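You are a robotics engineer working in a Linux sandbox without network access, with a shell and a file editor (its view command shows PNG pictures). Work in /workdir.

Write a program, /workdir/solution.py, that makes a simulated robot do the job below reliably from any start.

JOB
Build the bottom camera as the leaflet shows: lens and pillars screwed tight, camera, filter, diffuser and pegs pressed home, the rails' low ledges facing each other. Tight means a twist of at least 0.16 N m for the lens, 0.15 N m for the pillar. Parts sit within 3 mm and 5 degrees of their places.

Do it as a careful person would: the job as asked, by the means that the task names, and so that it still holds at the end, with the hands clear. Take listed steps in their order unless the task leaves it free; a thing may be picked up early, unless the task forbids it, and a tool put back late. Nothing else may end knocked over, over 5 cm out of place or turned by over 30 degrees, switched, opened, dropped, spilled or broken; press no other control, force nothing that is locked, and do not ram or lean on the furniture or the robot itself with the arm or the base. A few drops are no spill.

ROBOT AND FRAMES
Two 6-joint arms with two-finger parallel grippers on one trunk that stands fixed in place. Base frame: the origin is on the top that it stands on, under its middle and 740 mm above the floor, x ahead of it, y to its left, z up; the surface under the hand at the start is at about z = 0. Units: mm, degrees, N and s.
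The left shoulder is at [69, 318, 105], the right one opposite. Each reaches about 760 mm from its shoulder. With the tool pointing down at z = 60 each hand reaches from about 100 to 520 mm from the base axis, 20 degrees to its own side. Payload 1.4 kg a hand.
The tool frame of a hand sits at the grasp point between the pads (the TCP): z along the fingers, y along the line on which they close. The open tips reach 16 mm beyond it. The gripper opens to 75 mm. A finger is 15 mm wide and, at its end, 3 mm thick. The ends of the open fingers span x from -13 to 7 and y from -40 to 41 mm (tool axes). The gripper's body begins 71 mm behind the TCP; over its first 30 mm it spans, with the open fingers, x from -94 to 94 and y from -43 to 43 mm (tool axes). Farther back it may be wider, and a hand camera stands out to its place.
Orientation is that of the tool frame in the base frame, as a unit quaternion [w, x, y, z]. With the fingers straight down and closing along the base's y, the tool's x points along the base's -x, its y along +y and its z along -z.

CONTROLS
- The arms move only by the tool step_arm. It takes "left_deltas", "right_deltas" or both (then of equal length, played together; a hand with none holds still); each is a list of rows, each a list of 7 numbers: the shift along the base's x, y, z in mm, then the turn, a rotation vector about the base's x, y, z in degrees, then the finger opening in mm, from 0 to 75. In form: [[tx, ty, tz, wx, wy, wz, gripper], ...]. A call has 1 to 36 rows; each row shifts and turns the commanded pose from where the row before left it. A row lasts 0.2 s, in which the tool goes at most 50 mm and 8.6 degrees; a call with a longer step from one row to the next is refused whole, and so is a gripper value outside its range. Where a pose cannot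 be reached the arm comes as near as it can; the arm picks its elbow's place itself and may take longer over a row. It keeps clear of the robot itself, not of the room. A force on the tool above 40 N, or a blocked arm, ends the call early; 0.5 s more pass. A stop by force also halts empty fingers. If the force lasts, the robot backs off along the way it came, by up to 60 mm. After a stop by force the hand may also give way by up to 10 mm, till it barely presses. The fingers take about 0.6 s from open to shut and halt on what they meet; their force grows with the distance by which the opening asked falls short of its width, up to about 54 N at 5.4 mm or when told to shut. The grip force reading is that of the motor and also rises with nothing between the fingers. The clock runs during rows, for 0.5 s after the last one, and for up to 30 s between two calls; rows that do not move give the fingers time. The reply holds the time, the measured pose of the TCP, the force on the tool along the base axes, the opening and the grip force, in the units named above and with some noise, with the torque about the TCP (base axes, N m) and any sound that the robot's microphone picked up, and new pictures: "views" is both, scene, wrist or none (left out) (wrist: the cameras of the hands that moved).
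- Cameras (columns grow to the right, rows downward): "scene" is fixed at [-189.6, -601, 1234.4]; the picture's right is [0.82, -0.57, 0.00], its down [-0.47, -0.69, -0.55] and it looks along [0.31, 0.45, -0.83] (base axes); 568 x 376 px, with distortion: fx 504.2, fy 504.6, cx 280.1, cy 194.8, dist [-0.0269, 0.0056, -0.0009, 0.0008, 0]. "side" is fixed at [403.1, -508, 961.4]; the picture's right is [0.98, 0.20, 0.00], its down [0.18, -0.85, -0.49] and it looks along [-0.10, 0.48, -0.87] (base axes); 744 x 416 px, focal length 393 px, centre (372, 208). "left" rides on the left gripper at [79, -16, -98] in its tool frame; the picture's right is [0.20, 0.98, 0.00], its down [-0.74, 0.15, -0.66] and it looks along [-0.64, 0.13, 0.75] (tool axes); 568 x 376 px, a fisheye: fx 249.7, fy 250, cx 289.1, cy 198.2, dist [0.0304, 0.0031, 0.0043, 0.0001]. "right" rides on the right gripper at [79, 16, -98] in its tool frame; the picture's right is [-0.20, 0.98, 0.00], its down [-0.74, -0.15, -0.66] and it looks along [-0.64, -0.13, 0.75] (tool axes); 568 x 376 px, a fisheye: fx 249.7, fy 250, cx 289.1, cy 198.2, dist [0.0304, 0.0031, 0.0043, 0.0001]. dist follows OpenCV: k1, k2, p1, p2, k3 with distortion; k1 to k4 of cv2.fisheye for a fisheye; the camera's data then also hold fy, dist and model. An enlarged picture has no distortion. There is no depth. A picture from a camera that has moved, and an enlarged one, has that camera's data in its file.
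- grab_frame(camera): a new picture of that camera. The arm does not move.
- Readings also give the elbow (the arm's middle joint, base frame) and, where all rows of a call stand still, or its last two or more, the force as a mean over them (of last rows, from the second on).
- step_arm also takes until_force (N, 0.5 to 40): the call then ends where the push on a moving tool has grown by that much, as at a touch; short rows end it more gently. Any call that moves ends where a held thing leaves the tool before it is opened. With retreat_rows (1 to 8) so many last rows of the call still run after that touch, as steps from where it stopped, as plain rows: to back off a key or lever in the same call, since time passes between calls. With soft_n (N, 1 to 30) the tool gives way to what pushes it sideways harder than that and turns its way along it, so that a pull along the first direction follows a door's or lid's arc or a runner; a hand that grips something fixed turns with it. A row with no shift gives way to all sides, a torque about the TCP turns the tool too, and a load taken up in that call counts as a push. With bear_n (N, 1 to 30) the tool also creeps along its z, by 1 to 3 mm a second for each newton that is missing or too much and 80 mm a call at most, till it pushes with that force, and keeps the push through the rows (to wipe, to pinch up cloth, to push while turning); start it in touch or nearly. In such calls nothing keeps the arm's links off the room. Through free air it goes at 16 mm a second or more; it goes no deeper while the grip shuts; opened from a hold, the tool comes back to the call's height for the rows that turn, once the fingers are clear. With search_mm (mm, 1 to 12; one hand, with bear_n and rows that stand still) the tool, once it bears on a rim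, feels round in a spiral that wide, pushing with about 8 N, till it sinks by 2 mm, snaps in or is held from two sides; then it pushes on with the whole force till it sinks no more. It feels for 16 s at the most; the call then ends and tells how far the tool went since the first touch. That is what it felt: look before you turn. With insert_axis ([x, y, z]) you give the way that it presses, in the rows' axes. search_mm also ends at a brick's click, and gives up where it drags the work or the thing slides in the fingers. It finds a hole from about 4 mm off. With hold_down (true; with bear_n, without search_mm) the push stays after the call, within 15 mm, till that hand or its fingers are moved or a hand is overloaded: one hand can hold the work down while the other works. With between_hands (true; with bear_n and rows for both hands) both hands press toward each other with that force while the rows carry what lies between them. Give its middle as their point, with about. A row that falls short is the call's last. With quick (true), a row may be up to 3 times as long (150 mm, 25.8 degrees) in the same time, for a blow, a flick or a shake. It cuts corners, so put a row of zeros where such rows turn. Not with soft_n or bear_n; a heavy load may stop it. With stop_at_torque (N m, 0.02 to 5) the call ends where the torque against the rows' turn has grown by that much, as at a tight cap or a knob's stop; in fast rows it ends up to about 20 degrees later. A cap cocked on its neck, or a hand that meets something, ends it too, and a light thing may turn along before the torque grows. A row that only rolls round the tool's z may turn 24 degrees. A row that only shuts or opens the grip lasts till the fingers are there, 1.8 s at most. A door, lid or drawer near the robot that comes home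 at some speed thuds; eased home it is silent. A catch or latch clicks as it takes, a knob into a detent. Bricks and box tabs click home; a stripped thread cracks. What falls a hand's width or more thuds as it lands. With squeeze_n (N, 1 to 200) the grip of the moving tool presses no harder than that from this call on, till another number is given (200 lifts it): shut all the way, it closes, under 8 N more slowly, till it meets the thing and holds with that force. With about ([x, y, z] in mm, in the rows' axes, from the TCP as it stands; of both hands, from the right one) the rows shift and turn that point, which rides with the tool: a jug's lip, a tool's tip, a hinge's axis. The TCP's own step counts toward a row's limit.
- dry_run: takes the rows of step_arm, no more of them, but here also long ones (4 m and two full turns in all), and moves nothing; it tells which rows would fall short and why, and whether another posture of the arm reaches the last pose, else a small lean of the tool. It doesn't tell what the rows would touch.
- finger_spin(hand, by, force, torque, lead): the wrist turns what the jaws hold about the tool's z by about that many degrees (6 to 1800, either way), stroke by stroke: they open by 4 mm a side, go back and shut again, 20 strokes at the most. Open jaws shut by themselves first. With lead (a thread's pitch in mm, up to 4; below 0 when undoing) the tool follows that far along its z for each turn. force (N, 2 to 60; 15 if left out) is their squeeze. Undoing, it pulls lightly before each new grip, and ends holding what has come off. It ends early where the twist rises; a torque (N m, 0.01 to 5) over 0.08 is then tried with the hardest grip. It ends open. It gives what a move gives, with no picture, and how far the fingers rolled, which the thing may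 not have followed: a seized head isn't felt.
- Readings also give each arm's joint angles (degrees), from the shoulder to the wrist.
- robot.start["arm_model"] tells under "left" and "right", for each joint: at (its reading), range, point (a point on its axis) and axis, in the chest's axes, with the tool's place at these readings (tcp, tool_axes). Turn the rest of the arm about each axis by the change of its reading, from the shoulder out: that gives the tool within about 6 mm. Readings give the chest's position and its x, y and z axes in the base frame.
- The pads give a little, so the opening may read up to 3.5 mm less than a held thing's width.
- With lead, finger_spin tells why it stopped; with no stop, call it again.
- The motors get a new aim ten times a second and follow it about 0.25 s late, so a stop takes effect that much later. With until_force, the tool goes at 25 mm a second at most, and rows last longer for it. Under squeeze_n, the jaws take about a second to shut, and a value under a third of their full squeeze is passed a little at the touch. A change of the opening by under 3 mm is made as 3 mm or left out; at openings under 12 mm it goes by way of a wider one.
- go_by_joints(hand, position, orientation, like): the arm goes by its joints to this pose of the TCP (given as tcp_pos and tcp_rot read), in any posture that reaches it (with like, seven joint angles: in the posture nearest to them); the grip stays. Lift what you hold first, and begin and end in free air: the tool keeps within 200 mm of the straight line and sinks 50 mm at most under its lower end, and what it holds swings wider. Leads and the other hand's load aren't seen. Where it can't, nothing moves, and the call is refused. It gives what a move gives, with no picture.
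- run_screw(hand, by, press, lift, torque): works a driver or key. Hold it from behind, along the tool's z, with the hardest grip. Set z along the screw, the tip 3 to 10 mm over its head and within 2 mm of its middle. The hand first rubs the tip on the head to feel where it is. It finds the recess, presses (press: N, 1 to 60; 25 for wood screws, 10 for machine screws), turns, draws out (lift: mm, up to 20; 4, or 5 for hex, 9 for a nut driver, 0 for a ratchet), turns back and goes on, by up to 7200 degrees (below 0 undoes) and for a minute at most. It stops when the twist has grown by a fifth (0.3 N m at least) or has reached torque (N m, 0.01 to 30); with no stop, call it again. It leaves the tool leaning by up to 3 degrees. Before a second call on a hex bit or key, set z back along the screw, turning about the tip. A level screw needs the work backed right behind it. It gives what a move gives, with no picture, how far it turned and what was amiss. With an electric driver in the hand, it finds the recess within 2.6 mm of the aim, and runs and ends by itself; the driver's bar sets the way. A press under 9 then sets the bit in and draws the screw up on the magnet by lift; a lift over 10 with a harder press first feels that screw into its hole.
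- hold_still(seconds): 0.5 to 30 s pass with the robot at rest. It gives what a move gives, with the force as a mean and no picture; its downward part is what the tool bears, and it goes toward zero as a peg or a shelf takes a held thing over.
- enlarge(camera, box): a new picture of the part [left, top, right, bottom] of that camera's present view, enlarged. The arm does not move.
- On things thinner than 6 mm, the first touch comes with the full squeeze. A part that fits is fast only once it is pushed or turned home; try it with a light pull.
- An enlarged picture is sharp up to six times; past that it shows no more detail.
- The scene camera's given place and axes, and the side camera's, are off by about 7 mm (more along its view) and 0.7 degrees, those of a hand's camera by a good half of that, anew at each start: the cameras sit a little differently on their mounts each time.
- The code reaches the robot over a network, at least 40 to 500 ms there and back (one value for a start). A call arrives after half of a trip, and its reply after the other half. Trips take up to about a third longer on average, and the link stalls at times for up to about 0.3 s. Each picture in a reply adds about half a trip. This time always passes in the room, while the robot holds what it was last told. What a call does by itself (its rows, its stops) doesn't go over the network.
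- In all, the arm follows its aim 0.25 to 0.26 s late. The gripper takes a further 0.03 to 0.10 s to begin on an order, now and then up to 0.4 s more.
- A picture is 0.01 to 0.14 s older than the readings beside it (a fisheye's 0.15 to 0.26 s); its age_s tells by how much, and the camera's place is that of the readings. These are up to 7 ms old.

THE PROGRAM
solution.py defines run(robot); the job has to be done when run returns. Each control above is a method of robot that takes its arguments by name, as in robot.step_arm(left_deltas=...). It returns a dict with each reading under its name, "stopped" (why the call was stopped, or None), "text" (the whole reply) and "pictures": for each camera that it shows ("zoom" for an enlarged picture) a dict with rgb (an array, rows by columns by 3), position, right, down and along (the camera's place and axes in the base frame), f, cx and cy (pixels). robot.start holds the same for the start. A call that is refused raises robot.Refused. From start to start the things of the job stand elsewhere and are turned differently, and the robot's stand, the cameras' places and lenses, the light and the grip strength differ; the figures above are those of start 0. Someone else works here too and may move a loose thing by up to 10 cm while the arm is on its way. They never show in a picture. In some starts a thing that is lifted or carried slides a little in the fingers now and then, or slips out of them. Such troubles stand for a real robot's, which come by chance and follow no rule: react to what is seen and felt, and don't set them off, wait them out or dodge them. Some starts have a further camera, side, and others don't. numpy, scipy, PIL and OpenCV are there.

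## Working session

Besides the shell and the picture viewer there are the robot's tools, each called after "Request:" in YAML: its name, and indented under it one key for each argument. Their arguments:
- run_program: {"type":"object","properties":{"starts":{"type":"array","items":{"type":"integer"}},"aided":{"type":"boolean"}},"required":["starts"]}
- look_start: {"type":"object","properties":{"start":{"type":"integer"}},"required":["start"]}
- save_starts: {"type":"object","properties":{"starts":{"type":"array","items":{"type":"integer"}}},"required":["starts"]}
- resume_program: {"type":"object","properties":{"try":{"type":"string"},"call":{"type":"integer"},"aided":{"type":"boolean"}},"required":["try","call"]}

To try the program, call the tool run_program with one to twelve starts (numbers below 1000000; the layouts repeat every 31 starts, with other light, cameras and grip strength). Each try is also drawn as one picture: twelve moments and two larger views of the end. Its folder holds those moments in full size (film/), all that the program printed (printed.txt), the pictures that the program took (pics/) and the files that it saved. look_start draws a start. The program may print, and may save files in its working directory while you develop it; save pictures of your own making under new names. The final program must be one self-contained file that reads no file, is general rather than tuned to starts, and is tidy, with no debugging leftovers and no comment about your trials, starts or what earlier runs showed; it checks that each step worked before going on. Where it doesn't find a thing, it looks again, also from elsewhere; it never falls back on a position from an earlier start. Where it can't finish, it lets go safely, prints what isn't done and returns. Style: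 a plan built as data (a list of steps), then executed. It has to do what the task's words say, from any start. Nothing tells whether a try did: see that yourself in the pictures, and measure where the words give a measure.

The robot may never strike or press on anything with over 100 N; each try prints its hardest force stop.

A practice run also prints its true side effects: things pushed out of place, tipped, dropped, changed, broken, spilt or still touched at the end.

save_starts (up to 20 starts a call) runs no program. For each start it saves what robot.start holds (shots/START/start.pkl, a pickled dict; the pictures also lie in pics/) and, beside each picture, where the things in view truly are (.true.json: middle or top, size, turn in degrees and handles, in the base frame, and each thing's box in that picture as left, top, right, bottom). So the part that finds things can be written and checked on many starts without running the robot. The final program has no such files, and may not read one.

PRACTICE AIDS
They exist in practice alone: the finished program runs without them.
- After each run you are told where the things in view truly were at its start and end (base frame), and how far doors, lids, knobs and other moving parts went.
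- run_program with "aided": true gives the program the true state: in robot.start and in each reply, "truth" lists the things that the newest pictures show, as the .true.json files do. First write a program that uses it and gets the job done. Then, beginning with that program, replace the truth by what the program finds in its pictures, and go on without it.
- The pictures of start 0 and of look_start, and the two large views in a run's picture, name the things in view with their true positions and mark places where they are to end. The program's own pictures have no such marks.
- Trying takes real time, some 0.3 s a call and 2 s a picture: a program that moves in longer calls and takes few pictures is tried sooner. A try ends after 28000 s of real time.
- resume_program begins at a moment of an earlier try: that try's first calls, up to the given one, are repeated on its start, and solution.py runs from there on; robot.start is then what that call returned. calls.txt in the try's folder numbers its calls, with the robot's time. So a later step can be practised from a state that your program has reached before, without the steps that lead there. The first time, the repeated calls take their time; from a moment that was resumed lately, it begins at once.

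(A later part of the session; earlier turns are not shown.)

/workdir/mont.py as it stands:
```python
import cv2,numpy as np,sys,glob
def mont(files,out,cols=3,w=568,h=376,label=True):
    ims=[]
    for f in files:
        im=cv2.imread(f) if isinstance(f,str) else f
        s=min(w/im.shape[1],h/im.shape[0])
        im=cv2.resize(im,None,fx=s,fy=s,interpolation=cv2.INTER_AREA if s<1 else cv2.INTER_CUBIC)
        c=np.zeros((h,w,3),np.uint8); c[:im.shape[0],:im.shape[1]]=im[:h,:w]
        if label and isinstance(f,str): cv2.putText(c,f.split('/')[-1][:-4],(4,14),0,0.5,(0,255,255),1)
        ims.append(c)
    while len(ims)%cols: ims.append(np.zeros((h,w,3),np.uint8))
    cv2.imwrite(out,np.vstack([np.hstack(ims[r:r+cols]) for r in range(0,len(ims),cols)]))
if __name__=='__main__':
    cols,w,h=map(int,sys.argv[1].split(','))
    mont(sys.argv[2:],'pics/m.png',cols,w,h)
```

```bash
cd /workdir/dev/src; cat 90_mount*; cat ../dbg.py; cat ../L.sh ../sub.py ../build.py
```

```text
# ---------------------------------------------------------------- mounting

@dataclass(eq=False)
class Step:
    """One part's place in the assembly, and how it is fixed there."""
    kind: Kind
    on: Kind            # what carries it
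    place: np.ndarray   # its final pose on that
    free: float         # from this height above its place on, it touches nothing
    seat: float = 0     # at this height it rests before it is fixed
    fix: object = None
    thread: float = 0   # degrees from the start of its thread to the end
    squeezes: tuple = ()    # grips to run it down, and to tighten it: one that slips past tight
    leeway: tuple = skews(0)    # how far from straight it may be put on

    def misfit(self, part, support):
        """How far a part is from its place: to the side, above it, and by the turn."""
        T = inv(support.pose @ self.place @ part.kind.turns) @ part.pose
        T = T[T[:, 0, 0].argmax()]
        return norm(T[:2, 3]), T[2, 3], lean(T) if part.kind.symmetry == ROUND else norm(twist(T)[3:])

    def is_seated(self, part, support, skew=0):
        aside, above, angle = self.misfit(part, support)
        return aside < 4 and -3 < above < self.seat + 2.5 and angle < 4 + skew


# Where a part is tried, in the tool's x and y, if it doesn't go into its seat.
ASIDES = 2.5 * np.array([(0, 0), (0, 0), (1, 0), (-1, 0), (0, 1), (0, -1), *CORNERS, (2, 0), (-2, 0)])
STROKE_STEP = 7.5
STROKE_TURNS = turned(EZ, -np.arange(0, 720, STROKE_STEP))
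TIGHT = 0.32        # twist read at the wrist, the wrist's own friction included


def lower_in(cell, arm, step, support):
    """Lowers the held part into its seat; where it doesn't sink, tries a little to the side."""
    part = arm.held
    turn = easiest_turn(cell, arm, part, arm.grasp, support.pose @ step.place, step.leeway)
    place = step.place @ turn

    def target(height, aside=(0, 0)):
        T = raised(support.pose @ place, height) @ inv(part.value)
        return pose(aside[0] * np.cross(EZ, T[:3, 1]) + aside[1] * T[:3, 1]) @ T

    cell.travel(arm, arm.solve(target(step.free + 18)))
    for aside in ASIDES:
        home_in(cell, arm, lambda: target(step.free + 6, aside), part.value[:3, 3], [part, support], 0.7)
        cell.robot.rel(part, support.pose @ place, 'hover')
        arm.glide(target(step.seat, aside), 3, rest=0)
        arm.glide(target(step.seat, aside), 3, push=part.kind.weight + 3)
        part.loosen((0.7, 0.2, 0.7, 0.5, 1, 0.5))
        see(cell, arm, part, support)
        cell.robot.rel(part, support.pose @ place, 'down')
        if step.is_seated(part, support, lean(turn)):
            arm.held, spin = None, np.degrees(np.arctan2(turn[1, 0], turn[0, 0]))
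            part.reset(step.place @ pose(step.seat * EZ, spin * EZ), (0.4, 0.4, 0.5, 0.4, 0.4, 0.5), support)
            return
        arm.glide(raised(arm.pose, 6), 4)
    raise Trouble(f"the {part.kind.name} doesn't go into its seat")


def ease_open(arm):
    """Lets go of a fixed part without ever pulling at it; a light pull undoes a press fit."""
    arm.follow([arm.angles], 8, rest=0, push=3)
    arm.set_grip(arm.grasp.width + PLAY)


def bear_down(arm):
    """Pushes ever harder until a snap is heard, and tells whether it was."""
    arm.heard.clear()
    posture = arm.angles.copy()
    for force in (10, 16, 22, 27, 31, 34):
        arm.follow([posture], 5, push=force)
        arm.robot.p('   PUSH', force, arm.reading('force'), arm.pose[:3, 3], arm.heard)
        if "snap" in arm.heard:
            break
    return arm.heard[-1:] == ["snap"]


def press_top(cell, arm, part):
    """Presses on a part with the fingertips; the open hand is round the part before and after."""
    height, opening = part.kind.top
    around = inv(part.pose) @ arm.pose
    tips = around.copy()
    tips[:3, 3] = height * EZ - tips[:3, :3] @ (1, 0, 14)
    arm.glide(raised(part.pose @ pose((0, 0, tips[2, 3] - around[2, 3])) @ around, 10), 8)
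    arm.set_grip(opening)
    home_in(cell, arm, lambda: raised(part.pose @ tips, 7), 14 * EZ, [part], 1.2, rise=6, tries=4)
    arm.glide(part.pose @ tips, 3)
    snapped = bear_down(arm)
    arm.glide(raised(arm.pose, 8), 6)
    arm.set_grip(arm.grasp.width + PLAY)
    return snapped


def press(cell, arm, part, step):
    snapped = bear_down(arm)
    ease_open(arm)
    if not (snapped and arm.heard[-1] == "snap" or press_top(cell, arm, part)):
        raise Trouble(f"the {part.kind.name} doesn't snap home")
    part.nudge(np.r_[-step.seat * EZ, 0, 0, 0])


def arcs(cell, arm, part, grasp):
    """The unbroken runs of clockwise turns through which a hand can keep a grasp on a part."""
    angles = arm.solve(part.pose @ STROKE_TURNS @ grasp.tool)
    good = arm.linkage.slack(angles) > 5
    if good.any():
        gaps = arm.gaps(angles[good], cell.obstacles(arm, [part], alone=True), grasp.width + PLAY)
        good[good] = np.minimum(*gaps) > 3
    return [list(run) for free, run in itertools.groupby(range(len(good)), good.__getitem__) if free]


def sweep(arm, part, start, end, **options):
    """Takes the hand round a part's axis, from one of the STROKE_TURNS to another."""
    turns = STROKE_TURNS[np.linspace(start, end, abs(end - start) + 1).round().astype(int)]
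    arm.follow(arm.solve(part.pose @ turns @ arm.grasp.tool), 45, **options)


def screw(cell, arm, part, step):
    """Turns a part home, stroke by stroke, with a grip that slips once it is tight."""
    ease_open(arm)
    choices = [(hand, grasp, arc) for hand in cell.arms for grasp in part.kind.grasps if grasp.mounts
               for arc in arcs(cell, hand, part, grasp)]
    if not choices:
        raise Trouble(f"the {part.kind.name} can't be turned")
    hand, grasp, arc = max(choices, key=lambda choice: len(choice[2]) - 5 * choice[1].cost
                           + 4 * (choice[0] is arm) + 3 * (choice[1] is arm.grasp))
    first, middle, (light, firm), to_go = arc[0], arc[len(arc) // 2], step.squeezes, step.thread
    if hand is arm and grasp is arm.grasp:
        at = arc[norm(arm.solve(part.pose @ STROKE_TURNS[arc] @ grasp.tool) - arm.angles, axis=1).argmin()]
    else:
        draw_back(arm)
        hand.heard, arm, at = arm.heard, hand, middle
        approach(cell, arm, part, grasp, STROKE_TURNS[at])
    while to_go > -700:
        if to_go <= 0 and arm.heard[-1:] == ["pop"]:
            sweep(arm, part, at, middle)
            at = middle
            if not press_top(cell, arm, part):
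                raise Trouble(f"what carries the {part.kind.name} has come loose")
            arm.glide(part.pose @ STROKE_TURNS[at] @ grasp.tool, 6)
        start = first if to_go > 0 else max(first, middle - 4)
        sweep(arm, part, at, start, rest=1)
        home_in(cell, arm, lambda: part.pose @ STROKE_TURNS[start] @ grasp.tool, 8 * EZ,
                [part, part.parent], 1.5, rise=5, tries=3)
        cell.robot.p('   ', to_go, cell.robot.tr(part), cell.robot.tr(part.parent))
        at = min(arc[-1], start + max(int(to_go / STROKE_STEP) + 2, 8))
        shut(arm, part, grasp, light if to_go > 0 else firm)
        sweep(arm, part, start, at, rest=3, push=4 if to_go > 0 else 8, gently=True)
        felt = arm.reading("wrist_torque")[2]
        arm.robot.p('   STROKE', at - start, felt, arm.reading('force'), arm.heard[-2:])
        ease_open(arm)
        if to_go <= 0 and felt > TIGHT and arm.heard[-1:] != ["pop"]:
            return arm
        to_go -= (at - start) * STROKE_STEP
        part.value[2, 3] = step.place[2, 3] + step.seat * max(0, to_go / step.thread)
        part.loosen((0, 0, 0.5, 0, 0, 0))
    raise Trouble(f"the {part.kind.name} doesn't get tight")


def mount(cell, step, part, support):
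    """Brings a part to its seat, or takes hold of it there, fixes it, and looks at the result."""
    if part.parent is support and step.is_seated(part, support):
        if not step.fix:
            return
        arm, grasp, _ = route(cell, part, part.pose)[-1]
        approach(cell, arm, part, grasp, easiest_turn(cell, arm, part, grasp, part.pose))
        shut(arm, part, grasp)
    else:
        arm = fetch(cell, part, support.pose @ step.place, step.leeway)
        lower_in(cell, arm, step, support)
    if step.fix:
        arm = step.fix(cell, arm, part, step) or arm
    draw_back(arm)
    part.loosen((1, 1, 1.5, 1, 1, 1))
    see(cell, arm, part, support)
    cell.robot.rel(part, support.pose @ step.place, 'END')
    aside, above, angle = step.misfit(part, support)
    if np.hypot(aside, above) > 3 or angle > 4:
        raise Trouble(f"the {part.kind.name} doesn't sit in its place")


def recover(cell):
    """Brings the hands into free air after a trouble; a hand keeps what it still holds."""
    for arm in cell.arms:
        if arm.grasp:
            arm.grasp.cost += 0.7
        if arm.held and arm.set_grip(0) < arm.grasp.width - 6:
            part, arm.held = arm.held, None
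            part.reset(pose(part.middle * (1, 1, 0)) @ part.kind.rests[-1], resting(1, 1))
        if arm.grasp and arm.pose[2, 3] < 200:
            if arm.held:
                arm.glide(raised(arm.pose, 15))
            else:
                ease_open(arm)
                draw_back(arm)
        arm.grasp = arm.held and arm.grasp
        arm.renew_aim()


def carry_out(cell, step, mounted):
    """Does one step with a part that is not yet mounted, and tries again after a trouble."""
    support = next(part for part in cell.parts if part.kind is step.on)
    part = min((part for part in cell.parts if part.kind is step.kind and part not in mounted),
               key=lambda part: min(hold_costs(arm, part.kind, part.pose, cell.obstacles(arm, [part], alone=True)).min()
                                    for arm in cell.arms))
    for attempt in range(ATTEMPTS):
        try:
            if attempt:
                recover(cell)
                if not isinstance(part.parent, Arm):
                    locate(cell, part)
            mount(cell, step, part, support)
            return part
        except (Trouble, cell.robot.Refused) as trouble:
            print(f"{step.kind.name}: {trouble}")
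            cell.robot.p('TROUBLE', trouble)
    raise Trouble(f"giving up on the {step.kind.name}")


def let_go(cell):
    """Sets down what a hand still holds, and takes both hands clear of the work."""
    for arm in cell.arms:
        places = stopovers(cell, arm.held, cell.obstacles(arm), 60) if arm.held else []
        for T in places:
            with suppress(Trouble):
                if arm.held:
                    set_down(cell, arm, T)
        cell.park(arm)


# ---------------------------------------------------------------- the job

ATTEMPTS = 8
STOCK = {PLATE: 1, HOLDER: 1, LIGHT: 1, DIFFUSER: 1, RAIL: 2, CAMERA: 1, FILTER: 1, LENS: 1, PILLAR: 4}
PLAN = [
    Step(CAMERA, BASE, pose((0, 0, 14)), 9.5, 1.2, press),
    Step(LENS, CAMERA, pose((0, 0, 41)), 4, 3.3, screw, 1440, (9, 22)),
    Step(FILTER, LENS, pose((0, 0, 40)), 8, 1.2, press),
    *(Step(PILLAR, BASE, pose((72 * a, 54 * b, 14)), 12, 5, screw, 1440, (32, 32)) for a, b in CORNERS),
    Step(PLATE, BASE, pose((0, 0, 94)), 13),
    Step(LIGHT, PLATE, pose((0, 0, 6)), 10),
    Step(DIFFUSER, LIGHT, pose((0, 0, 20)), 8, 1.2, press),
    *(Step(PEG, PLATE, pose((64 * a, 28 * b, -2)), 8, 1.2, press) for a, b in CORNERS),
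    *(Step(RAIL, PLATE, turned(EZ, side) @ pose((0, 28, 56)), 9, leeway=RAIL.skews) for side in (0, 180)),
]


def run(robot):
    cell, mounted = Cell(robot), []
    try:
        survey(cell, STOCK)
        for step in PLAN:
            mounted.append(carry_out(cell, step, mounted))
    except (Trouble, robot.Refused) as trouble:
        print(f"Stopped: {trouble}. Not mounted:", ", ".join(step.kind.name for step in PLAN[len(mounted):]))
        with suppress(Trouble, robot.Refused):
            recover(cell)
    with suppress(Trouble, robot.Refused):
        let_go(cell)
import sys,os,time,pickle; sys.path.insert(0,'/workdir/dev'); sys.path.insert(0,'/workdir')
os.environ['OMP_NUM_THREADS']=os.environ['OPENBLAS_NUM_THREADS']='1'
import main
from main import *
cv2.setNumThreads(1)
np.set_printoptions(precision=2,suppress=True,linewidth=200)
KINDS={'camera base':BASE,'camera':CAMERA,'lens':LENS,'lens filter':FILTER,'pillar':PILLAR,'brass peg':PEG,'carrier plate':PLATE,'ring light':LIGHT,'diffuser ring':DIFFUSER,'board rail':RAIL}
def truepose(t):
    R=turned(EZ,t['yaw'])@turned(EY,90 if t['tilt']>45 else 0); return pose(np.array(t['centre'])-R[:3,2]*t['size'][2]/2)@R
class Log:
    def __init__(s,robot):
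        s.robot=robot; s.start=robot.start; s.Refused=robot.Refused; s.last=robot.start; s.n=0; s.truth=robot.start.get('truth'); s.f=open('log.txt','w'); s.g=open('texts.txt','w'); s.pic=0; s.t0=time.time(); s.wall=4200; s.troubles=99
    def p(s,*a):
        print('[%d %.0f]'%(s.n,s.last['t']),*a,file=s.f,flush=True)
        if isinstance(a[0],str) and a[0]=='TROUBLE':
            s.troubles-=1
            if s.troubles<=0: raise SystemExit
    def tr(s,p): return terr(None,s,p).split(' est')[0]
    def rel(s,p,goal,tag=''): s.p('   REL',tag,twist(inv(goal)@p.pose),s.tr(p))
    def __getattr__(s,n):
        def f(**k):
            if time.time()-s.t0>s.wall: s.p('WALL LIMIT'); raise SystemExit
            r=getattr(s.robot,n)(**k); s.n+=1
            if 'left_tcp_pos' in r: s.last=r
            if r.get('truth'): s.truth=r['truth']
            x=[l for l in r['text'].split('\n') if not re.match(r"(left|right)(_(tcp|force|mean|wrist|grip|grasp|joint|elbow)| joints allow)|chest|t:|truth|picture",l) and l.strip()]
            if n in('enlarge','grab_frame'): x=[]
            print(s.n,n,{a:((len(b),np.sum(b,0)[:6].round(1).tolist()) if 'deltas' in a else b) for a,b in k.items() if a!='box'},x,*[(h[0],r[h+'_joint angles'],r[h+'_force'],r[h+'_wrist_torque'],r[h+'_grip_width']) for h in ('left','right') if h+'_force' in r and (h+'_deltas' in k or k.get('hand')==h)],file=s.g,flush=True)
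            if x: s.p('   TEXT',n,' | '.join(x)[:400])
            return r
        return f
def overlay(cell,arm,view,parts):
    im=np.ascontiguousarray((255*(view.rgb[:,:,::-1]/255)**.75).astype(np.uint8))
    for part in parts:
        T=inv(arm.camera_place.pose)@part.pose; P,_=part.shape.edges(inv(T)[:3,3],view.focal[0]); X=apply(T,P); X=X[view.shows(X)]
        if len(X) and not isinstance(part.shape,Fingers): X=X[~cell.hidden(arm,X,part)]
        for u in view.pixels(X): cv2.circle(im,tuple((u*16).astype(int)),18,(0,0,255) if part.parent is not arm else (255,0,255),-1,cv2.LINE_AA,4)
    return im
def hook(R):
    os.makedirs('ov',exist_ok=True)
    obs,fit0=Cell.observe,View.fit
    def fit(s,*a,**k): R.fit=fit0(s,*a,**k); return R.fit
    def observe(s,arm,view,part,*a,**k):
        before=inv(arm.camera_place.pose)@part.pose; t0=time.process_time()
        r=obs(s,arm,view,part,*a,**k); f=R.fit
        if f: R.p('     obs',part.kind.name,'OK ' if r else 'BAD','q%.2f v%.1f s%.0f'%(f.quality,f.share,f.surprise),difference(arm.camera_place.pose@f.pose,arm.camera_place.pose@before),'%.2fs'%(time.process_time()-t0))
        view.__dict__.setdefault('seen',[]).append(part)
        cv2.imwrite('ov/%04d.jpg'%R.n,overlay(s,arm,view,view.seen),[1,85])
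        return r
    Cell.observe=observe; View.fit=fit
def terr(cell,R,part):
    T=[t for t in R.truth or [] if KINDS.get(t['name']) is part.kind]
    if not T: return 'no truth'
    c=apply(part.pose,EZ*T[0]['size'][2]/2); t=min(T,key=lambda t:norm(c-t['centre']))
    I=lambda v:np.array(v,int).tolist()
    return f"{part.kind.name} {I(t['centre'])} yaw {I(t['yaw'])} tilt {t['tilt']} z {I(t['foot_top_z'])} est {c.round(1)} lean {lean(part.pose):.1f}"
def save(cell,R,name):
    for o in [cell]+cell.arms: o.robot=None
    pickle.dump((cell,R.n),open(f'{name}.pkl','wb'))
    for o in [cell]+cell.arms: o.robot=R
    R.p('CHECKPOINT',name)
def load(R,path):
    cell,R.n=pickle.load(open('/workdir/runs/'+path,'rb'))
    for o in [cell]+cell.arms: o.robot=R
    K={k.name:k for k in [*KINDS.values(),HOLDER]}
    for p in cell.parts: p.kind=K[p.kind.name]; p.shape=p.kind.shape
    return cell
def part(cell,kind,k=0): return [p for p in cell.parts if p.kind.name==kind][k]
def resync(cell,R,p):
    T=[t for t in R.truth if KINDS.get(t['name']) is p.kind]
    t=min(T,key=lambda t:norm(p.middle-t['centre'])); p.reset(truepose(t),resting(1,1))
def rel(cell,R,p,goal):
    R.p('   REL',p.kind.name,twist(inv(goal)@p.pose),'|',terr(cell,R,p).split(' est')[0])
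def st(R,a,tag=''):
    R.p('   ST',tag,'pos',a.pose[:3,3],'aim-read',difference(a.aim,a.read_pose()),'F',a.reading('force'),'T',a.reading('wrist_torque'),'w',a.reading('grip_width'),a.reading('grasp_force'))
def bring(cell,R,p,goal):
    t=time.process_time(); legs=route(cell,p,goal()); R.p('ROUTE',[(a.side,n,twist(T).round()) for a,n,T in legs],round(route.cost,1),round(time.process_time()-t,1))
    for a,n,T in legs[:-1]:
        pick(cell,a,p,n); R.p(terr(cell,R,p), twist(p.value@p.kind.grasps[n].tool))
        set_down(cell,a,n,T); R.p(terr(cell,R,p))
    a,n,_=legs[-1]
    pick(cell,a,p,n); R.p(terr(cell,R,p), twist(p.value@p.kind.grasps[n].tool))
    turn=easiest_turn(cell,a,p,n,goal()); return a,n,turn,lambda h: raised(goal()@turn,h)@inv(p.value)
def report(cell,R):
    import lay; cwd=os.getcwd(); s=int(cwd.split('start')[-1])%31; os.chdir('/workdir'); T=lay.things(s); os.chdir(cwd)
    R.p('BENCH',twist(cell.bench.pose),'leaflet',cell.bench.leaflet is not None and twist(inv(cell.bench.pose)@cell.bench.leaflet)); o=[]
    for p in cell.parts:
        C=[t for t in T if KINDS.get(t['name']) is p.kind]
        if not C: o.append(f'{p.kind.name} {p.middle.round()}'); continue
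        c=apply(p.pose,EZ*C[0]['size'][2]/2); t=min(C,key=lambda t:norm(c-t['centre'])); yaw=np.degrees(np.arctan2(p.pose[1,0],p.pose[0,0]))
        o.append(f"{p.kind.name} {norm(c-t['centre']):.0f}"+(f" y{(yaw-t['yaw']+90)%360-90:.0f}" if p.kind is RAIL else ''))
    R.p('STOCK','; '.join(o))
def go(robot,resume=None,steps=None,stop=99,wall=4200,troubles=6):
    R=Log(robot); R.wall=wall; R.troubles=troubles; hook(R); t0=time.process_time(); sv0,co0=main.survey,main.carry_out
    if resume:
        cell=load(R,resume+'.pkl'); mounted=[cell.parts[i] for i in cell.mounted]
        for a in cell.arms: a.grasp=None
        main.Cell=lambda robot: cell; main.survey=lambda *a: None
    else:
        def survey(cell,stock):
            try: sv0(cell,stock)
            finally: report(cell,R)
            cell.mounted=[]; save(cell,R,'c0')
        main.survey=survey; mounted=[]
    def carry_out(cell,step,done):
        i=len(done)
        if i<len(mounted): return mounted[i]
        if i>=stop: raise SystemExit
        p=co0(cell,step,done); cell.mounted=[cell.parts.index(q) for q in done+[p]]; save(cell,R,'c%d'%(i+1)); return p
    main.carry_out=carry_out
    try: main.run(R)
    except SystemExit: pass
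    R.p('FINISHED cpu',round(time.process_time()-t0))
#!/bin/bash
# usage: L.sh [run dir glob] ; prints the log without successful observations
d=$(ls -d /workdir/runs/${1:-*} | tail -1)
grep -vE "obs [a-z ]* OK" $d/log.txt | cut -c1-${2:-200}; cat $d/printed.txt | tail -12
import glob
def sub(p,*pairs):
    p=glob.glob('/workdir/dev/src/'+p+'*')[0] if '/' not in p else p
    s=open(p).read()
    for a,b in pairs:
        assert a in s,(p,a)
        s=s.replace(a,b)
    open(p,'w').write(s)
import glob,sys
src=''.join(open(f).read() for f in sorted(glob.glob('/workdir/dev/src/[0-9]*.py')))
open('/workdir/dev/main.py','w').write(src.rstrip()+'\n')
```

```bash
cd /workdir/runs/031_start1; awk -F'[][ ]' '$2>=2578 && $2<=2700' log.txt | cut -c1-220 | grep -v "obs \(pillar\|ring\|diff\|base\|lens\|camera\|filter\)" | head -130
```

```text
[2578 5386]      obs plate BAD q0.59 v0.3 s1 [ 0.12 -0.    0.08  0.32 -0.03 -0.12] 0.07s
[2578 5386]    REL END [  -0.07    0.01   -0.51    0.83   -0.28 -165.  ] diffuser [191, 133, 130] yaw -68 tilt 0 z [122, 138]
[2578 5386] CHECKPOINT c10
[2578 5386] STEP 10 peg cpu 700 MB 125
[2578 5386] ROUTE peg [('left', 1, array([ 210.,   71.,   92.,    0.,   -1., -100.]))] 1.7
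[2582 5400]      obs peg OK  q0.95 v0.9 s3 [-1.17  0.41 -1.68  0.25 -0.18  0.  ] 0.29s
[2582 5400]      obs peg OK  q0.97 v0.6 s2 [-1.28  0.3  -0.68 -0.44  0.61  0.04] 0.36s
[2584 5403]      obs peg OK  q0.98 v1.0 s4 [-0.9   0.69 -0.41 -0.2   0.62  0.  ] 0.65s
[2584 5403]       miss [-2.64 -0.99 21.77  0.01 -0.4  -0.05] sag [0. 0. 0. 0. 0. 0.]
[2586 5406]      obs peg OK  q0.98 v1.0 s2 [ 0.28 -2.01  1.2  -0.17  0.64 -0.  ] 0.80s
[2586 5406]       miss [-2.18  1.3  -5.96 -0.15  0.52  0.1 ] sag [ 0.04  0.44  0.31 -0.16 -0.03  0.2 ]
[2588 5409]      obs peg OK  q1.00 v1.0 s1 [-0.26 -0.29  0.04 -0.04  0.18  0.  ] 0.55s
[2588 5409]       miss [ 0.34  0.21  0.31 -0.06  0.01 -0.07] sag [ 0.06  0.5   0.21 -0.02 -0.03  0.16]
[2591 5413]      obs peg OK  q1.00 v0.6 s1 [-0.86  0.04 -0.21 -0.21  0.4   0.02] 0.35s
[2593 5419]      obs peg OK  q0.82 v0.6 s1 [ 1.   -1.69 -2.65  0.32  0.55  0.21] 0.47s
[2593 5419]      obs plate OK  q0.58 v0.6 s5 [ 1.43  1.2  -0.19  0.39  0.24 -0.08] 0.05s
[2593 5419]       miss [-1.06 -1.11  7.58  0.82  1.21  0.51] sag [0. 0. 0. 0. 0. 0.]
[2595 5423]      obs peg OK  q0.71 v0.6 s1 [ 0.13 -0.54 -0.53 -0.01  0.4   0.17] 0.03s
[2595 5423]      obs plate OK  q0.59 v0.5 s2 [-0.33 -0.32  0.12 -0.23  0.49  0.05] 0.07s
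[2595 5423]       miss [ 1.33 -0.55 -2.34  0.62  0.24  0.17] sag [ 0.16  0.33 -0.03  0.1  -0.22  0.12]
[2597 5426]      obs peg OK  q0.74 v0.6 s0 [ 0.17 -0.21 -0.31  0.07  0.15  0.07] 0.03s
[2597 5426]      obs plate OK  q0.61 v0.5 s2 [ 0.19 -0.14 -0.16 -0.04  0.41  0.03] 0.06s
[2597 5426]       miss [ 0.53 -0.69 -1.21  0.39  0.22  0.3 ] sag [ 0.23  0.39  0.04  0.07 -0.31  0.26]
[2599 5429]      obs peg OK  q0.71 v0.6 s0 [ 0.17 -0.24 -0.32  0.18  0.24 -0.02] 0.05s
[2599 5429]      obs plate OK  q0.59 v0.5 s2 [ 0.19 -0.    0.08  0.06  0.38  0.06] 0.07s
[2599 5429]       miss [-0.1  -0.86 -0.95  0.23  0.5  -0.01] sag [ 0.25  0.45  0.08  0.1  -0.22  0.3 ]
[2601 5432]      obs peg OK  q0.74 v0.6 s0 [ 0.06 -0.05 -0.25  0.18  0.22  0.13] 0.06s
[2601 5432]      obs plate OK  q0.56 v0.5 s0 [-0.49  0.43  0.31 -0.14  0.41 -0.18] 0.55s
[2601 5432]       miss [ 1.08 -1.16 -0.06 -0.21 -0.    0.11] sag [ 0.24  0.3   0.24 -0.07 -0.22  0.26]
[2603 5435]      obs peg OK  q0.76 v0.6 s0 [ 0.14 -0.16 -0.27  0.19  0.23  0.05] 0.04s
[2603 5435]      obs plate OK  q0.59 v0.5 s1 [-0.18 -0.06 -0.2  -0.16  0.35  0.1 ] 0.05s
[2603 5435]       miss [ 1.66 -0.43 -0.07  0.35  0.31 -0.07] sag [ 0.13  0.45  0.07  0.13 -0.12  0.1 ]
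[2605 5438]      obs peg OK  q0.77 v0.6 s0 [ 0.13 -0.05 -0.24  0.25  0.18  0.02] 0.04s
[2605 5438]      obs plate OK  q0.59 v0.5 s1 [ 0.06  0.06  0.05 -0.02  0.32  0.08] 0.04s
[2605 5438]       miss [ 0.07 -1.1   0.36  0.22 -0.05  0.23] sag [ 0.25  0.41  0.02  0.21 -0.22  0.28]
[2607 5441]      obs peg OK  q0.70 v0.6 s0 [ 0.12 -0.09 -0.16  0.07  0.1   0.18] 0.05s
[2607 5441]      obs plate OK  q0.61 v0.5 s2 [0.35 0.16 0.11 0.02 0.28 0.04] 0.03s
[2607 5441]       miss [ 1.3  -0.77  0.1  -0.11  0.06  0.26] sag [ 0.17  0.37  0.04  0.22 -0.15  0.18]
[2609 5444]      obs peg OK  q0.77 v0.6 s0 [ 0.1  -0.05 -0.14  0.1   0.11  0.14] 0.03s
[2609 5444]      obs plate OK  q0.60 v0.5 s0 [ 0.02  0.13 -0.1   0.01  0.18  0.04] 0.04s
[2609 5444]       miss [ 0.99 -1.01  0.41  0.07  0.04  0.48] sag [ 0.18  0.34  0.02  0.24 -0.18  0.34]
[2609 5444]    REL hover [ 1.5   0.29 14.4   0.02  0.08  0.48] peg [424, 422, 40] yaw -100 tilt 0 z [6, 73]
[2612 5448]      obs peg OK  q0.83 v0.5 s0 [ 0.1   0.13  0.01  0.04 -0.1   0.11] 0.03s
[2612 5448]      obs plate OK  q0.61 v0.5 s1 [ 0.02  0.21 -0.55  0.    0.22  0.08] 0.03s
[2612 5448]    REL down [ 0.09  0.89  2.54 -0.13 -0.1   0.16] peg [424, 422, 40] yaw -100 tilt 0 z [6, 73]
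[2613 5451]    PUSH 10 [-0.3 -1.1 13.8] [204.74  77.92 147.67] []
[2614 5452]    PUSH 16 [-2.9  1.7 13. ] [205.36  78.03 147.26] []
[2615 5454]    PUSH 22 [-0.9  0.2 19.4] [205.43  77.69 146.85] []
[2616 5456]    PUSH 27 [-0.2 -2.1 23.9] [204.11  79.76 144.6 ] []
[2617 5457]    PUSH 31 [-2.4  0.9 24.8] [204.41  78.92 142.21] []
[2618 5458]    PUSH 34 [-1.1 -1.6 25.7] [204.41  79.22 142.41] []
[2620 5462]    TEXT step_arm heard: thud
[2623 5466]      obs peg BAD q0.11 v0.8 s1 [ 1.28 -0.5   0.79  0.53 -1.5   0.02] 0.47s
[2624 5466]      obs peg BAD q0.16 v0.8 s2 [-0.53 -2.46 -0.22 -0.98 -0.45 -0.01] 0.28s
[2624 5466] TROUBLE the peg is not where it was
[2632 5477]      obs peg BAD q0.24 v0.9 s18 [ 1.51  1.68 -3.67 -6.13  1.58 -0.03] 0.90s
[2633 5477]      obs peg OK  q0.57 v1.0 s1 [ 5.02 -3.1  -0.18  0.   -0.05 -3.03] 0.28s
[2633 5477]      obs peg OK  q0.51 v1.0 s1 [ 2.87 -0.24 -0.44  0.02 -0.01 -3.05] 0.13s
[2633 5477]      obs peg OK  q0.71 v1.0 s2 [ 8.73  3.71  0.28  0.04 -0.07 -4.65] 0.13s
[2633 5477]      obs peg OK  q0.70 v1.0 s2 [ 3.2   2.68  0.24  0.04 -0.08 -5.17] 0.13s
[2633 5477]      obs peg OK  q0.72 v0.9 s4 [ 9.5  -7.11  0.31 -0.05 -0.09  2.91] 0.13s
[2633 5477]      obs peg OK  q0.77 v0.8 s4 [ 5.93 -4.96  0.39 -0.04 -0.1   4.05] 0.16s
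[2633 5477]      obs peg OK  q0.23 v0.9 s2 [ 1.5   3.53  0.04  0.05 -0.01  4.12] 0.12s
[2633 5477]      obs peg OK  q0.33 v0.9 s5 [ 9.85  7.73  0.71  0.06 -0.11  4.34] 0.11s
[2635 5482]      obs peg OK  q0.58 v0.6 s5 [ 5.92 10.67 -0.1   0.1  -0.02 -4.62] 0.15s
[2635 5482]      obs peg OK  q0.22 v0.9 s1 [ 3.34  2.13  0.01 -0.   -0.01  3.62] 0.12s
[2635 5482]    CONFIRM peg [426.4  143.76   7.  ] 0.5 [0.58 0.22] 2.3
[2637 5486]      obs peg OK  q0.68 v0.5 s0 [ 0.74  1.24 -0.23 -0.06  0.01 -0.14] 0.17s
[2637 5486]      obs peg OK  q0.66 v0.5 s2 [-2.15  1.17  0.05  0.02 -0.02 -8.3 ] 0.16s
[2637 5486]    CONFIRM peg [426.4  143.76   7.  ] 0.5 [0.62 0.58] 4.7
[2639 5490]      obs peg OK  q0.70 v0.5 s2 [ 1.63  6.92 -0.02  0.05 -0.01  0.05] 0.10s
[2639 5490]      obs peg OK  q0.66 v0.5 s0 [-1.09 -2.75  0.24 -0.04  0.01 -0.03] 0.09s
[2639 5490]    CONFIRM peg [426.4  143.76   7.  ] 0.5 [0.65 0.6 ] 7.4
[2639 5490]      obs peg OK  q0.72 v0.6 s0 [ 0.11  0.48  0.16 -0.03  0.    0.04] 0.09s
[2639 5490] TROUBLE no way to bring the peg to its place
[2643 5500]      obs peg OK  q0.72 v0.5 s1 [ 0.69 -0.14 -0.05 -0.01 -0.04 -0.16] 0.47s
[2643 5500]      obs rail OK  q1.00 v0.6 s27 [-4.22 -0.4   1.34 -0.16  0.7  -1.01] 0.09s
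[2643 5500] TROUBLE no way to bring the peg to its place
[2647 5511]      obs peg OK  q0.71 v0.4 s2 [-0.7   0.49 -0.08  0.05  0.08  0.2 ] 0.35s
[2647 5511]      obs rail OK  q0.86 v0.6 s3 [-0.3   0.09  1.2  -0.05 -0.03 -0.23] 0.03s
[2647 5511] TROUBLE no way to bring the peg to its place
[2651 5521]      obs peg OK  q0.75 v0.4 s2 [-1.17  0.09 -0.02  0.02  0.17  0.07] 0.43s
[2651 5521]      obs rail OK  q0.99 v0.5 s5 [-0.15  0.64  0.4  -0.    0.14 -0.22] 0.02s
[2651 5521] TROUBLE no way to bring the peg to its place
[2655 5531]      obs peg OK  q0.70 v0.4 s4 [-1.09  0.17  0.05  0.02  0.14 -0.38] 0.33s
[2655 5531]      obs rail OK  q0.89 v0.6 s5 [ 0.1  -0.5   1.24 -0.13  0.02 -0.68] 0.02s
[2655 5531] TROUBLE no way to bring the peg to its place
[2659 5542]      obs peg OK  q0.75 v0.4 s1 [-0.65  0.3  -0.05  0.04  0.08 -0.03] 0.35s
[2659 5542]      obs rail OK  q1.00 v0.6 s3 [ 0.04  0.43  0.77 -0.07 -0.05 -0.28] 0.03s
[2659 5542] TROUBLE no way to bring the peg to its place
[2663 5552]      obs peg OK  q0.74 v0.4 s13 [-2.54 -0.53  0.45 -0.11  0.33 -0.22] 0.32s
[2663 5552]      obs rail OK  q0.77 v0.6 s4 [ 0.04 -0.48  0.63 -0.11 -0.09 -0.34] 0.02s
[2663 5552] TROUBLE no way to bring the peg to its place
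[2666 5565] FINISHED cpu 765
```

```bash
cd /workdir/runs/031_start11; tail -30 log.txt | cut -c1-220; tail -8 texts.txt | cut -c1-300; cat printed.txt | tail
```

```text
[50 124]      obs diffuser OK  q0.16 v1.0 s2 [ 7.36  9.3   0.11  0.07 -0.07 -0.41] 0.10s
[50 124]      obs rail OK  q0.56 v1.0 s2 [-4.74  9.05 -3.67  0.32  0.25  0.65] 0.10s
[50 124]      obs rail OK  q0.44 v1.0 s2 [-7.71 11.15 -0.5  -0.03  0.16  0.57] 0.10s
[50 124]      obs rail OK  q0.56 v1.0 s15 [ 28.5  -21.08   1.71  -0.09   0.06   2.95] 0.10s
[50 124]      obs rail OK  q0.47 v1.0 s13 [ 25.44 -17.27   5.89  -0.4   -0.23   3.24] 0.10s
[50 124]      obs rail OK  q0.49 v1.0 s19 [-0.95 33.51 -5.29  0.21  0.41 21.22] 0.10s
[50 124]      obs rail OK  q0.40 v1.0 s19 [-2.88 35.59 -3.23  0.07  0.4  20.92] 0.11s
[50 124]      obs rail OK  q0.57 v1.0 s20 [-20.48 -14.24  -0.56   0.09   0.23  26.15] 0.10s
[50 124]      obs rail OK  q0.39 v1.0 s20 [-21.39 -12.64   3.07  -0.15  -0.12  25.9 ] 0.12s
[50 124]      obs rail OK  q0.43 v1.0 s16 [-17.63  -8.04   0.44  -0.19   0.1   23.99] 0.11s
[50 124]      obs rail OK  q0.56 v1.0 s17 [-14.35 -11.22  -2.56   0.06   0.2   24.66] 0.10s
[50 124]      obs camera OK  q0.48 v0.4 s10 [28.78 -8.07  0.72 -0.13 -0.21 -7.25] 0.13s
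[50 124]      obs filter OK  q0.61 v1.0 s0 [-1.14 -0.51  0.92  0.06  0.06 -0.02] 0.10s
[50 124]      obs lens OK  q0.56 v1.0 s2 [-2.83 -4.11 -3.85 -0.02 -0.25  1.16] 0.11s
[50 124]      obs lens OK  q0.51 v1.0 s1 [-2.09 -5.23 -0.67  0.12 -0.03  0.11] 0.11s
[50 124]      obs lens OK  q0.29 v1.0 s4 [ 1.34  2.94  1.11  0.05  0.1  14.28] 0.11s
[50 124]      obs lens OK  q0.28 v1.0 s6 [-11.18  -0.19   0.03  -0.02   0.03  16.53] 0.11s
[50 124]      obs pillar OK  q0.46 v1.0 s1 [ 7.02 -4.84 -0.76 -0.09 -0.08  5.83] 0.10s
[50 124]      obs pillar OK  q0.50 v1.0 s1 [ 0.71 -6.3   1.29 -0.02  0.06 -0.89] 0.11s
[50 124]      obs pillar OK  q0.48 v1.0 s1 [ 5.46 -5.91 -0.89  0.   -0.06 -1.55] 0.11s
[50 124]      obs pillar OK  q0.43 v1.0 s2 [ -2.39 -13.28   0.31  -0.08  -0.02   0.87] 0.10s
[50 124]      obs pillar OK  q0.31 v1.0 s1 [ 7.2  -3.4  -0.1  -0.03 -0.05 -4.03] 0.11s
[50 124]      obs pillar OK  q0.31 v1.0 s1 [ 7.65  2.34 -0.25 -0.04 -0.06 -4.06] 0.12s
[50 124]      obs pillar OK  q0.34 v1.0 s1 [-6.24 -0.09  1.22 -0.05  0.1   1.21] 0.10s
[50 124]      obs pillar OK  q0.36 v1.0 s1 [-5.69  1.71  1.73 -0.09  0.11  0.46] 0.10s
[50 124]      obs pillar OK  q0.63 v1.0 s15 [-32.86  -7.23  -0.33  -0.     0.23   4.26] 0.10s
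[50 124]      obs pillar OK  q0.65 v1.0 s15 [-39.71  -8.58  -1.39  -0.05   0.14   4.75] 0.10s
[50 124] BENCH [583.32 173.83   0.     0.     0.    45.42] leaflet False
[50 124] STOCK base 2
[53 144] FINISHED cpu 26
46 step_arm {'left_deltas': (36, [-225.0, 621.3, 190.8, -18.4, -48.5, 105.0])} [] ('l', [-98.4, -30.3, 0.0, 100.7, 74.2, 43.8, 51.8], [0.7, 0.0, -3.4], [0.12, 0.01, -0.08], 40.0)
47 step_arm {'left_deltas': (10, [-121.4, 102.1, -22.3, -33.6, -21.4, 47.5])} [] ('l', [-120.3, -14.5, 0.0, 96.0, 76.3, 47.7, 89.8], [2.4, 0.0, -2.0], [0.08, 0.02, -0.06], 40.0)
48 grab_frame {'camera': 'left'} []
49 step_arm {'left_deltas': (32, [150.5, -541.4, -7.1, 39.3, 3.1, -151.6])} [] ('l', [30.1, -14.6, 0.0, 96.3, 75.9, 48.1, 90.0], [0.8, 1.1, 1.3], [0.06, 0.09, 0.03], 40.0)
50 grab_frame {'camera': 'left'} []
51 go_by_joints {'hand': 'left', 'position': [204.83889563374788, 48.21070681680669, 300.3659268107647], 'orientation': [-0.2122197337455868, -0.39630341407696634, 0.828769428311124, -0.33323808800427585]} [] ('l', [30.2, -14.6, 0.0, 96.4, 75.9, 48.1, 90.0], [-0.6, 0.9, -1.3], [0.02, -0.01, -0.01], 
52 go_by_joints {'hand': 'right', 'position': [208.6, -558.0, 184.09999999999997], 'orientation': [0.2930307698463357, 0.4720495678070663, 0.8140854834638812, -0.16901774779532674]} [] ('r', [-60.0, -20.1, 0.0, 114.2, 46.5, 90.0, -0.2], [-1.1, 1.3, -1.0], [-0.03, 0.0, 0.02], 40.0)
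53 step_arm {'left_deltas': (31, [-201.2, 546.5, -123.4, 32.9, -18.5, 119.9])} [] ('l', [-100.5, -20.0, 0.0, 114.0, 46.7, 89.9, -0.5], [0.9, -0.6, 1.9], [-0.04, -0.03, -0.01], 40.0)
Stopped: no free path. Not mounted: camera, lens, filter, pillar, pillar, pillar, pillar, plate, ring light, diffuser, peg, peg, peg, peg, rail, rail
```

```bash
cd /workdir; python mont.py 3,560,560 runs/031_start1/ov/2609.jpg runs/031_start1/ov/2612.jpg runs/031_start1/ov/2623.jpg runs/031_start1/ov/2635.jpg runs/031_start1/ov/2588.jpg runs/031_start1/ov/2591.jpg; sed -n 2609,2626p runs/031_start1/texts.txt | cut -c1-260
```

```text
2609 enlarge {'camera': 'left'} []
2610 step_arm {'left_deltas': (6, [-0.2, 0.1, -13.0, -0.1, -0.1, -0.3])} [] ('l', [58.7, -3.5, 0.0, 101.1, 68.3, 91.4, 4.3], [2.0, -2.8, 2.6], [0.06, 0.01, 0.07], 12.8)
2611 step_arm {'left_deltas': (7, [-2.5, 1.5, -13.2, 2.7, 2.0, 1.2])} [] ('l', [58.5, -3.5, 0.0, 101.2, 68.2, 91.0, 4.3], [-0.8, -0.8, 8.2], [0.06, 0.0, -0.04], 12.8)
2612 enlarge {'camera': 'left'} []
2613 step_arm {'left_deltas': (5, [-3.2, 6.6, -10.5, 2.5, 1.9, 0.0])} [] ('l', [58.3, -3.4, 0.0, 101.2, 68.2, 90.8, 4.3], [-0.3, -1.1, 13.8], [0.06, -0.02, 0.02], 12.8)
2614 step_arm {'left_deltas': (3, [2.8, 1.7, -2.6, 1.6, -0.3, 0.2])} [] ('l', [58.3, -3.3, 0.0, 101.2, 68.3, 91.0, 4.3], [-2.9, 1.7, 13.0], [0.01, -0.05, -0.05], 12.8)
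2615 step_arm {'left_deltas': (5, [-3.9, 5.7, -9.1, 2.3, 1.5, -0.0])} [] ('l', [58.4, -2.6, 0.0, 100.6, 68.8, 91.0, 4.4], [-0.9, 0.2, 19.4], [0.03, 0.03, -0.07], 12.8)
2616 step_arm {'left_deltas': (6, [-7.3, 11.2, -7.1, 1.9, 1.3, -0.0])} [] ('l', [58.4, -3.5, 0.0, 102.0, 68.0, 91.0, 4.4], [-0.2, -2.1, 23.9], [0.04, 0.03, -0.07], 12.8)
2617 step_arm {'left_deltas': (4, [1.1, -2.1, -5.7, 1.5, 1.0, -0.0])} [] ('l', [58.4, -2.4, 0.0, 101.4, 68.5, 90.9, 4.4], [-2.4, 0.9, 24.8], [-0.01, -0.09, -0.06], 12.8)
2618 step_arm {'left_deltas': (3, [-2.1, 3.1, 2.2, -0.2, -0.1, -0.0])} [] ('l', [58.4, -2.4, 0.0, 101.4, 68.5, 90.9, 4.4], [-1.1, -1.6, 25.7], [0.02, -0.02, -0.06], 12.8)
2619 step_arm {'left_deltas': (7, [17.7, -26.7, 42.6, -10.8, -6.9, 0.1])} [] ('l', [58.2, -3.2, 0.0, 100.9, 68.5, 90.9, 4.4], [-1.6, 0.9, -0.8], [0.03, -0.01, 0.0], 12.8)
2620 step_arm {'left_deltas': (3, [0.0, 0.0, 0.0, 0.0, -0.0, -0.0]), 'squeeze_n': 200} ['heard: thud'] ('l', [58.1, -3.2, 0.0, 100.8, 68.5, 90.9, 4.4], [-1.6, 1.4, -0.2], [-0.02, 0.03, -0.03], 26.7)
2621 step_arm {'left_deltas': (8, [0.9, 1.5, 30.5, 0.3, 0.2, 0.3])} [] ('l', [58.0, -2.5, 0.0, 93.6, 74.8, 90.9, 4.4], [-2.8, 2.6, -3.4], [-0.07, -0.01, -0.05], 26.7)
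2622 step_arm {'left_deltas': (3, [0.0, 0.0, 0.0, 0.0, -0.0, -0.0]), 'squeeze_n': 200} [] ('l', [58.0, -2.3, 0.0, 93.4, 75.1, 90.9, 4.4], [-2.7, 2.4, -3.3], [-0.05, 0.0, -0.07], 7.5)
2623 enlarge {'camera': 'left'} []
2624 enlarge {'camera': 'left'} []
2625 step_arm {'left_deltas': (1, [-0.3, 1.9, -3.0, 1.0, 0.7, 0.2])} [] ('l', [57.9, -2.0, 0.0, 93.4, 75.3, 90.9, 4.4], [-1.6, 1.4, -2.4], [-0.08, 0.0, -0.02], 7.5)
2626 step_arm {'left_deltas': (3, [0.0, 0.0, 0.0, 0.0, 0.0, -0.0]), 'squeeze_n': 200} [] ('l', [57.7, -1.8, 0.0, 93.3, 75.6, 90.9, 4.3], [-3.2, 2.0, -2.9], [-0.05, -0.03, -0.04], 27.5)
```

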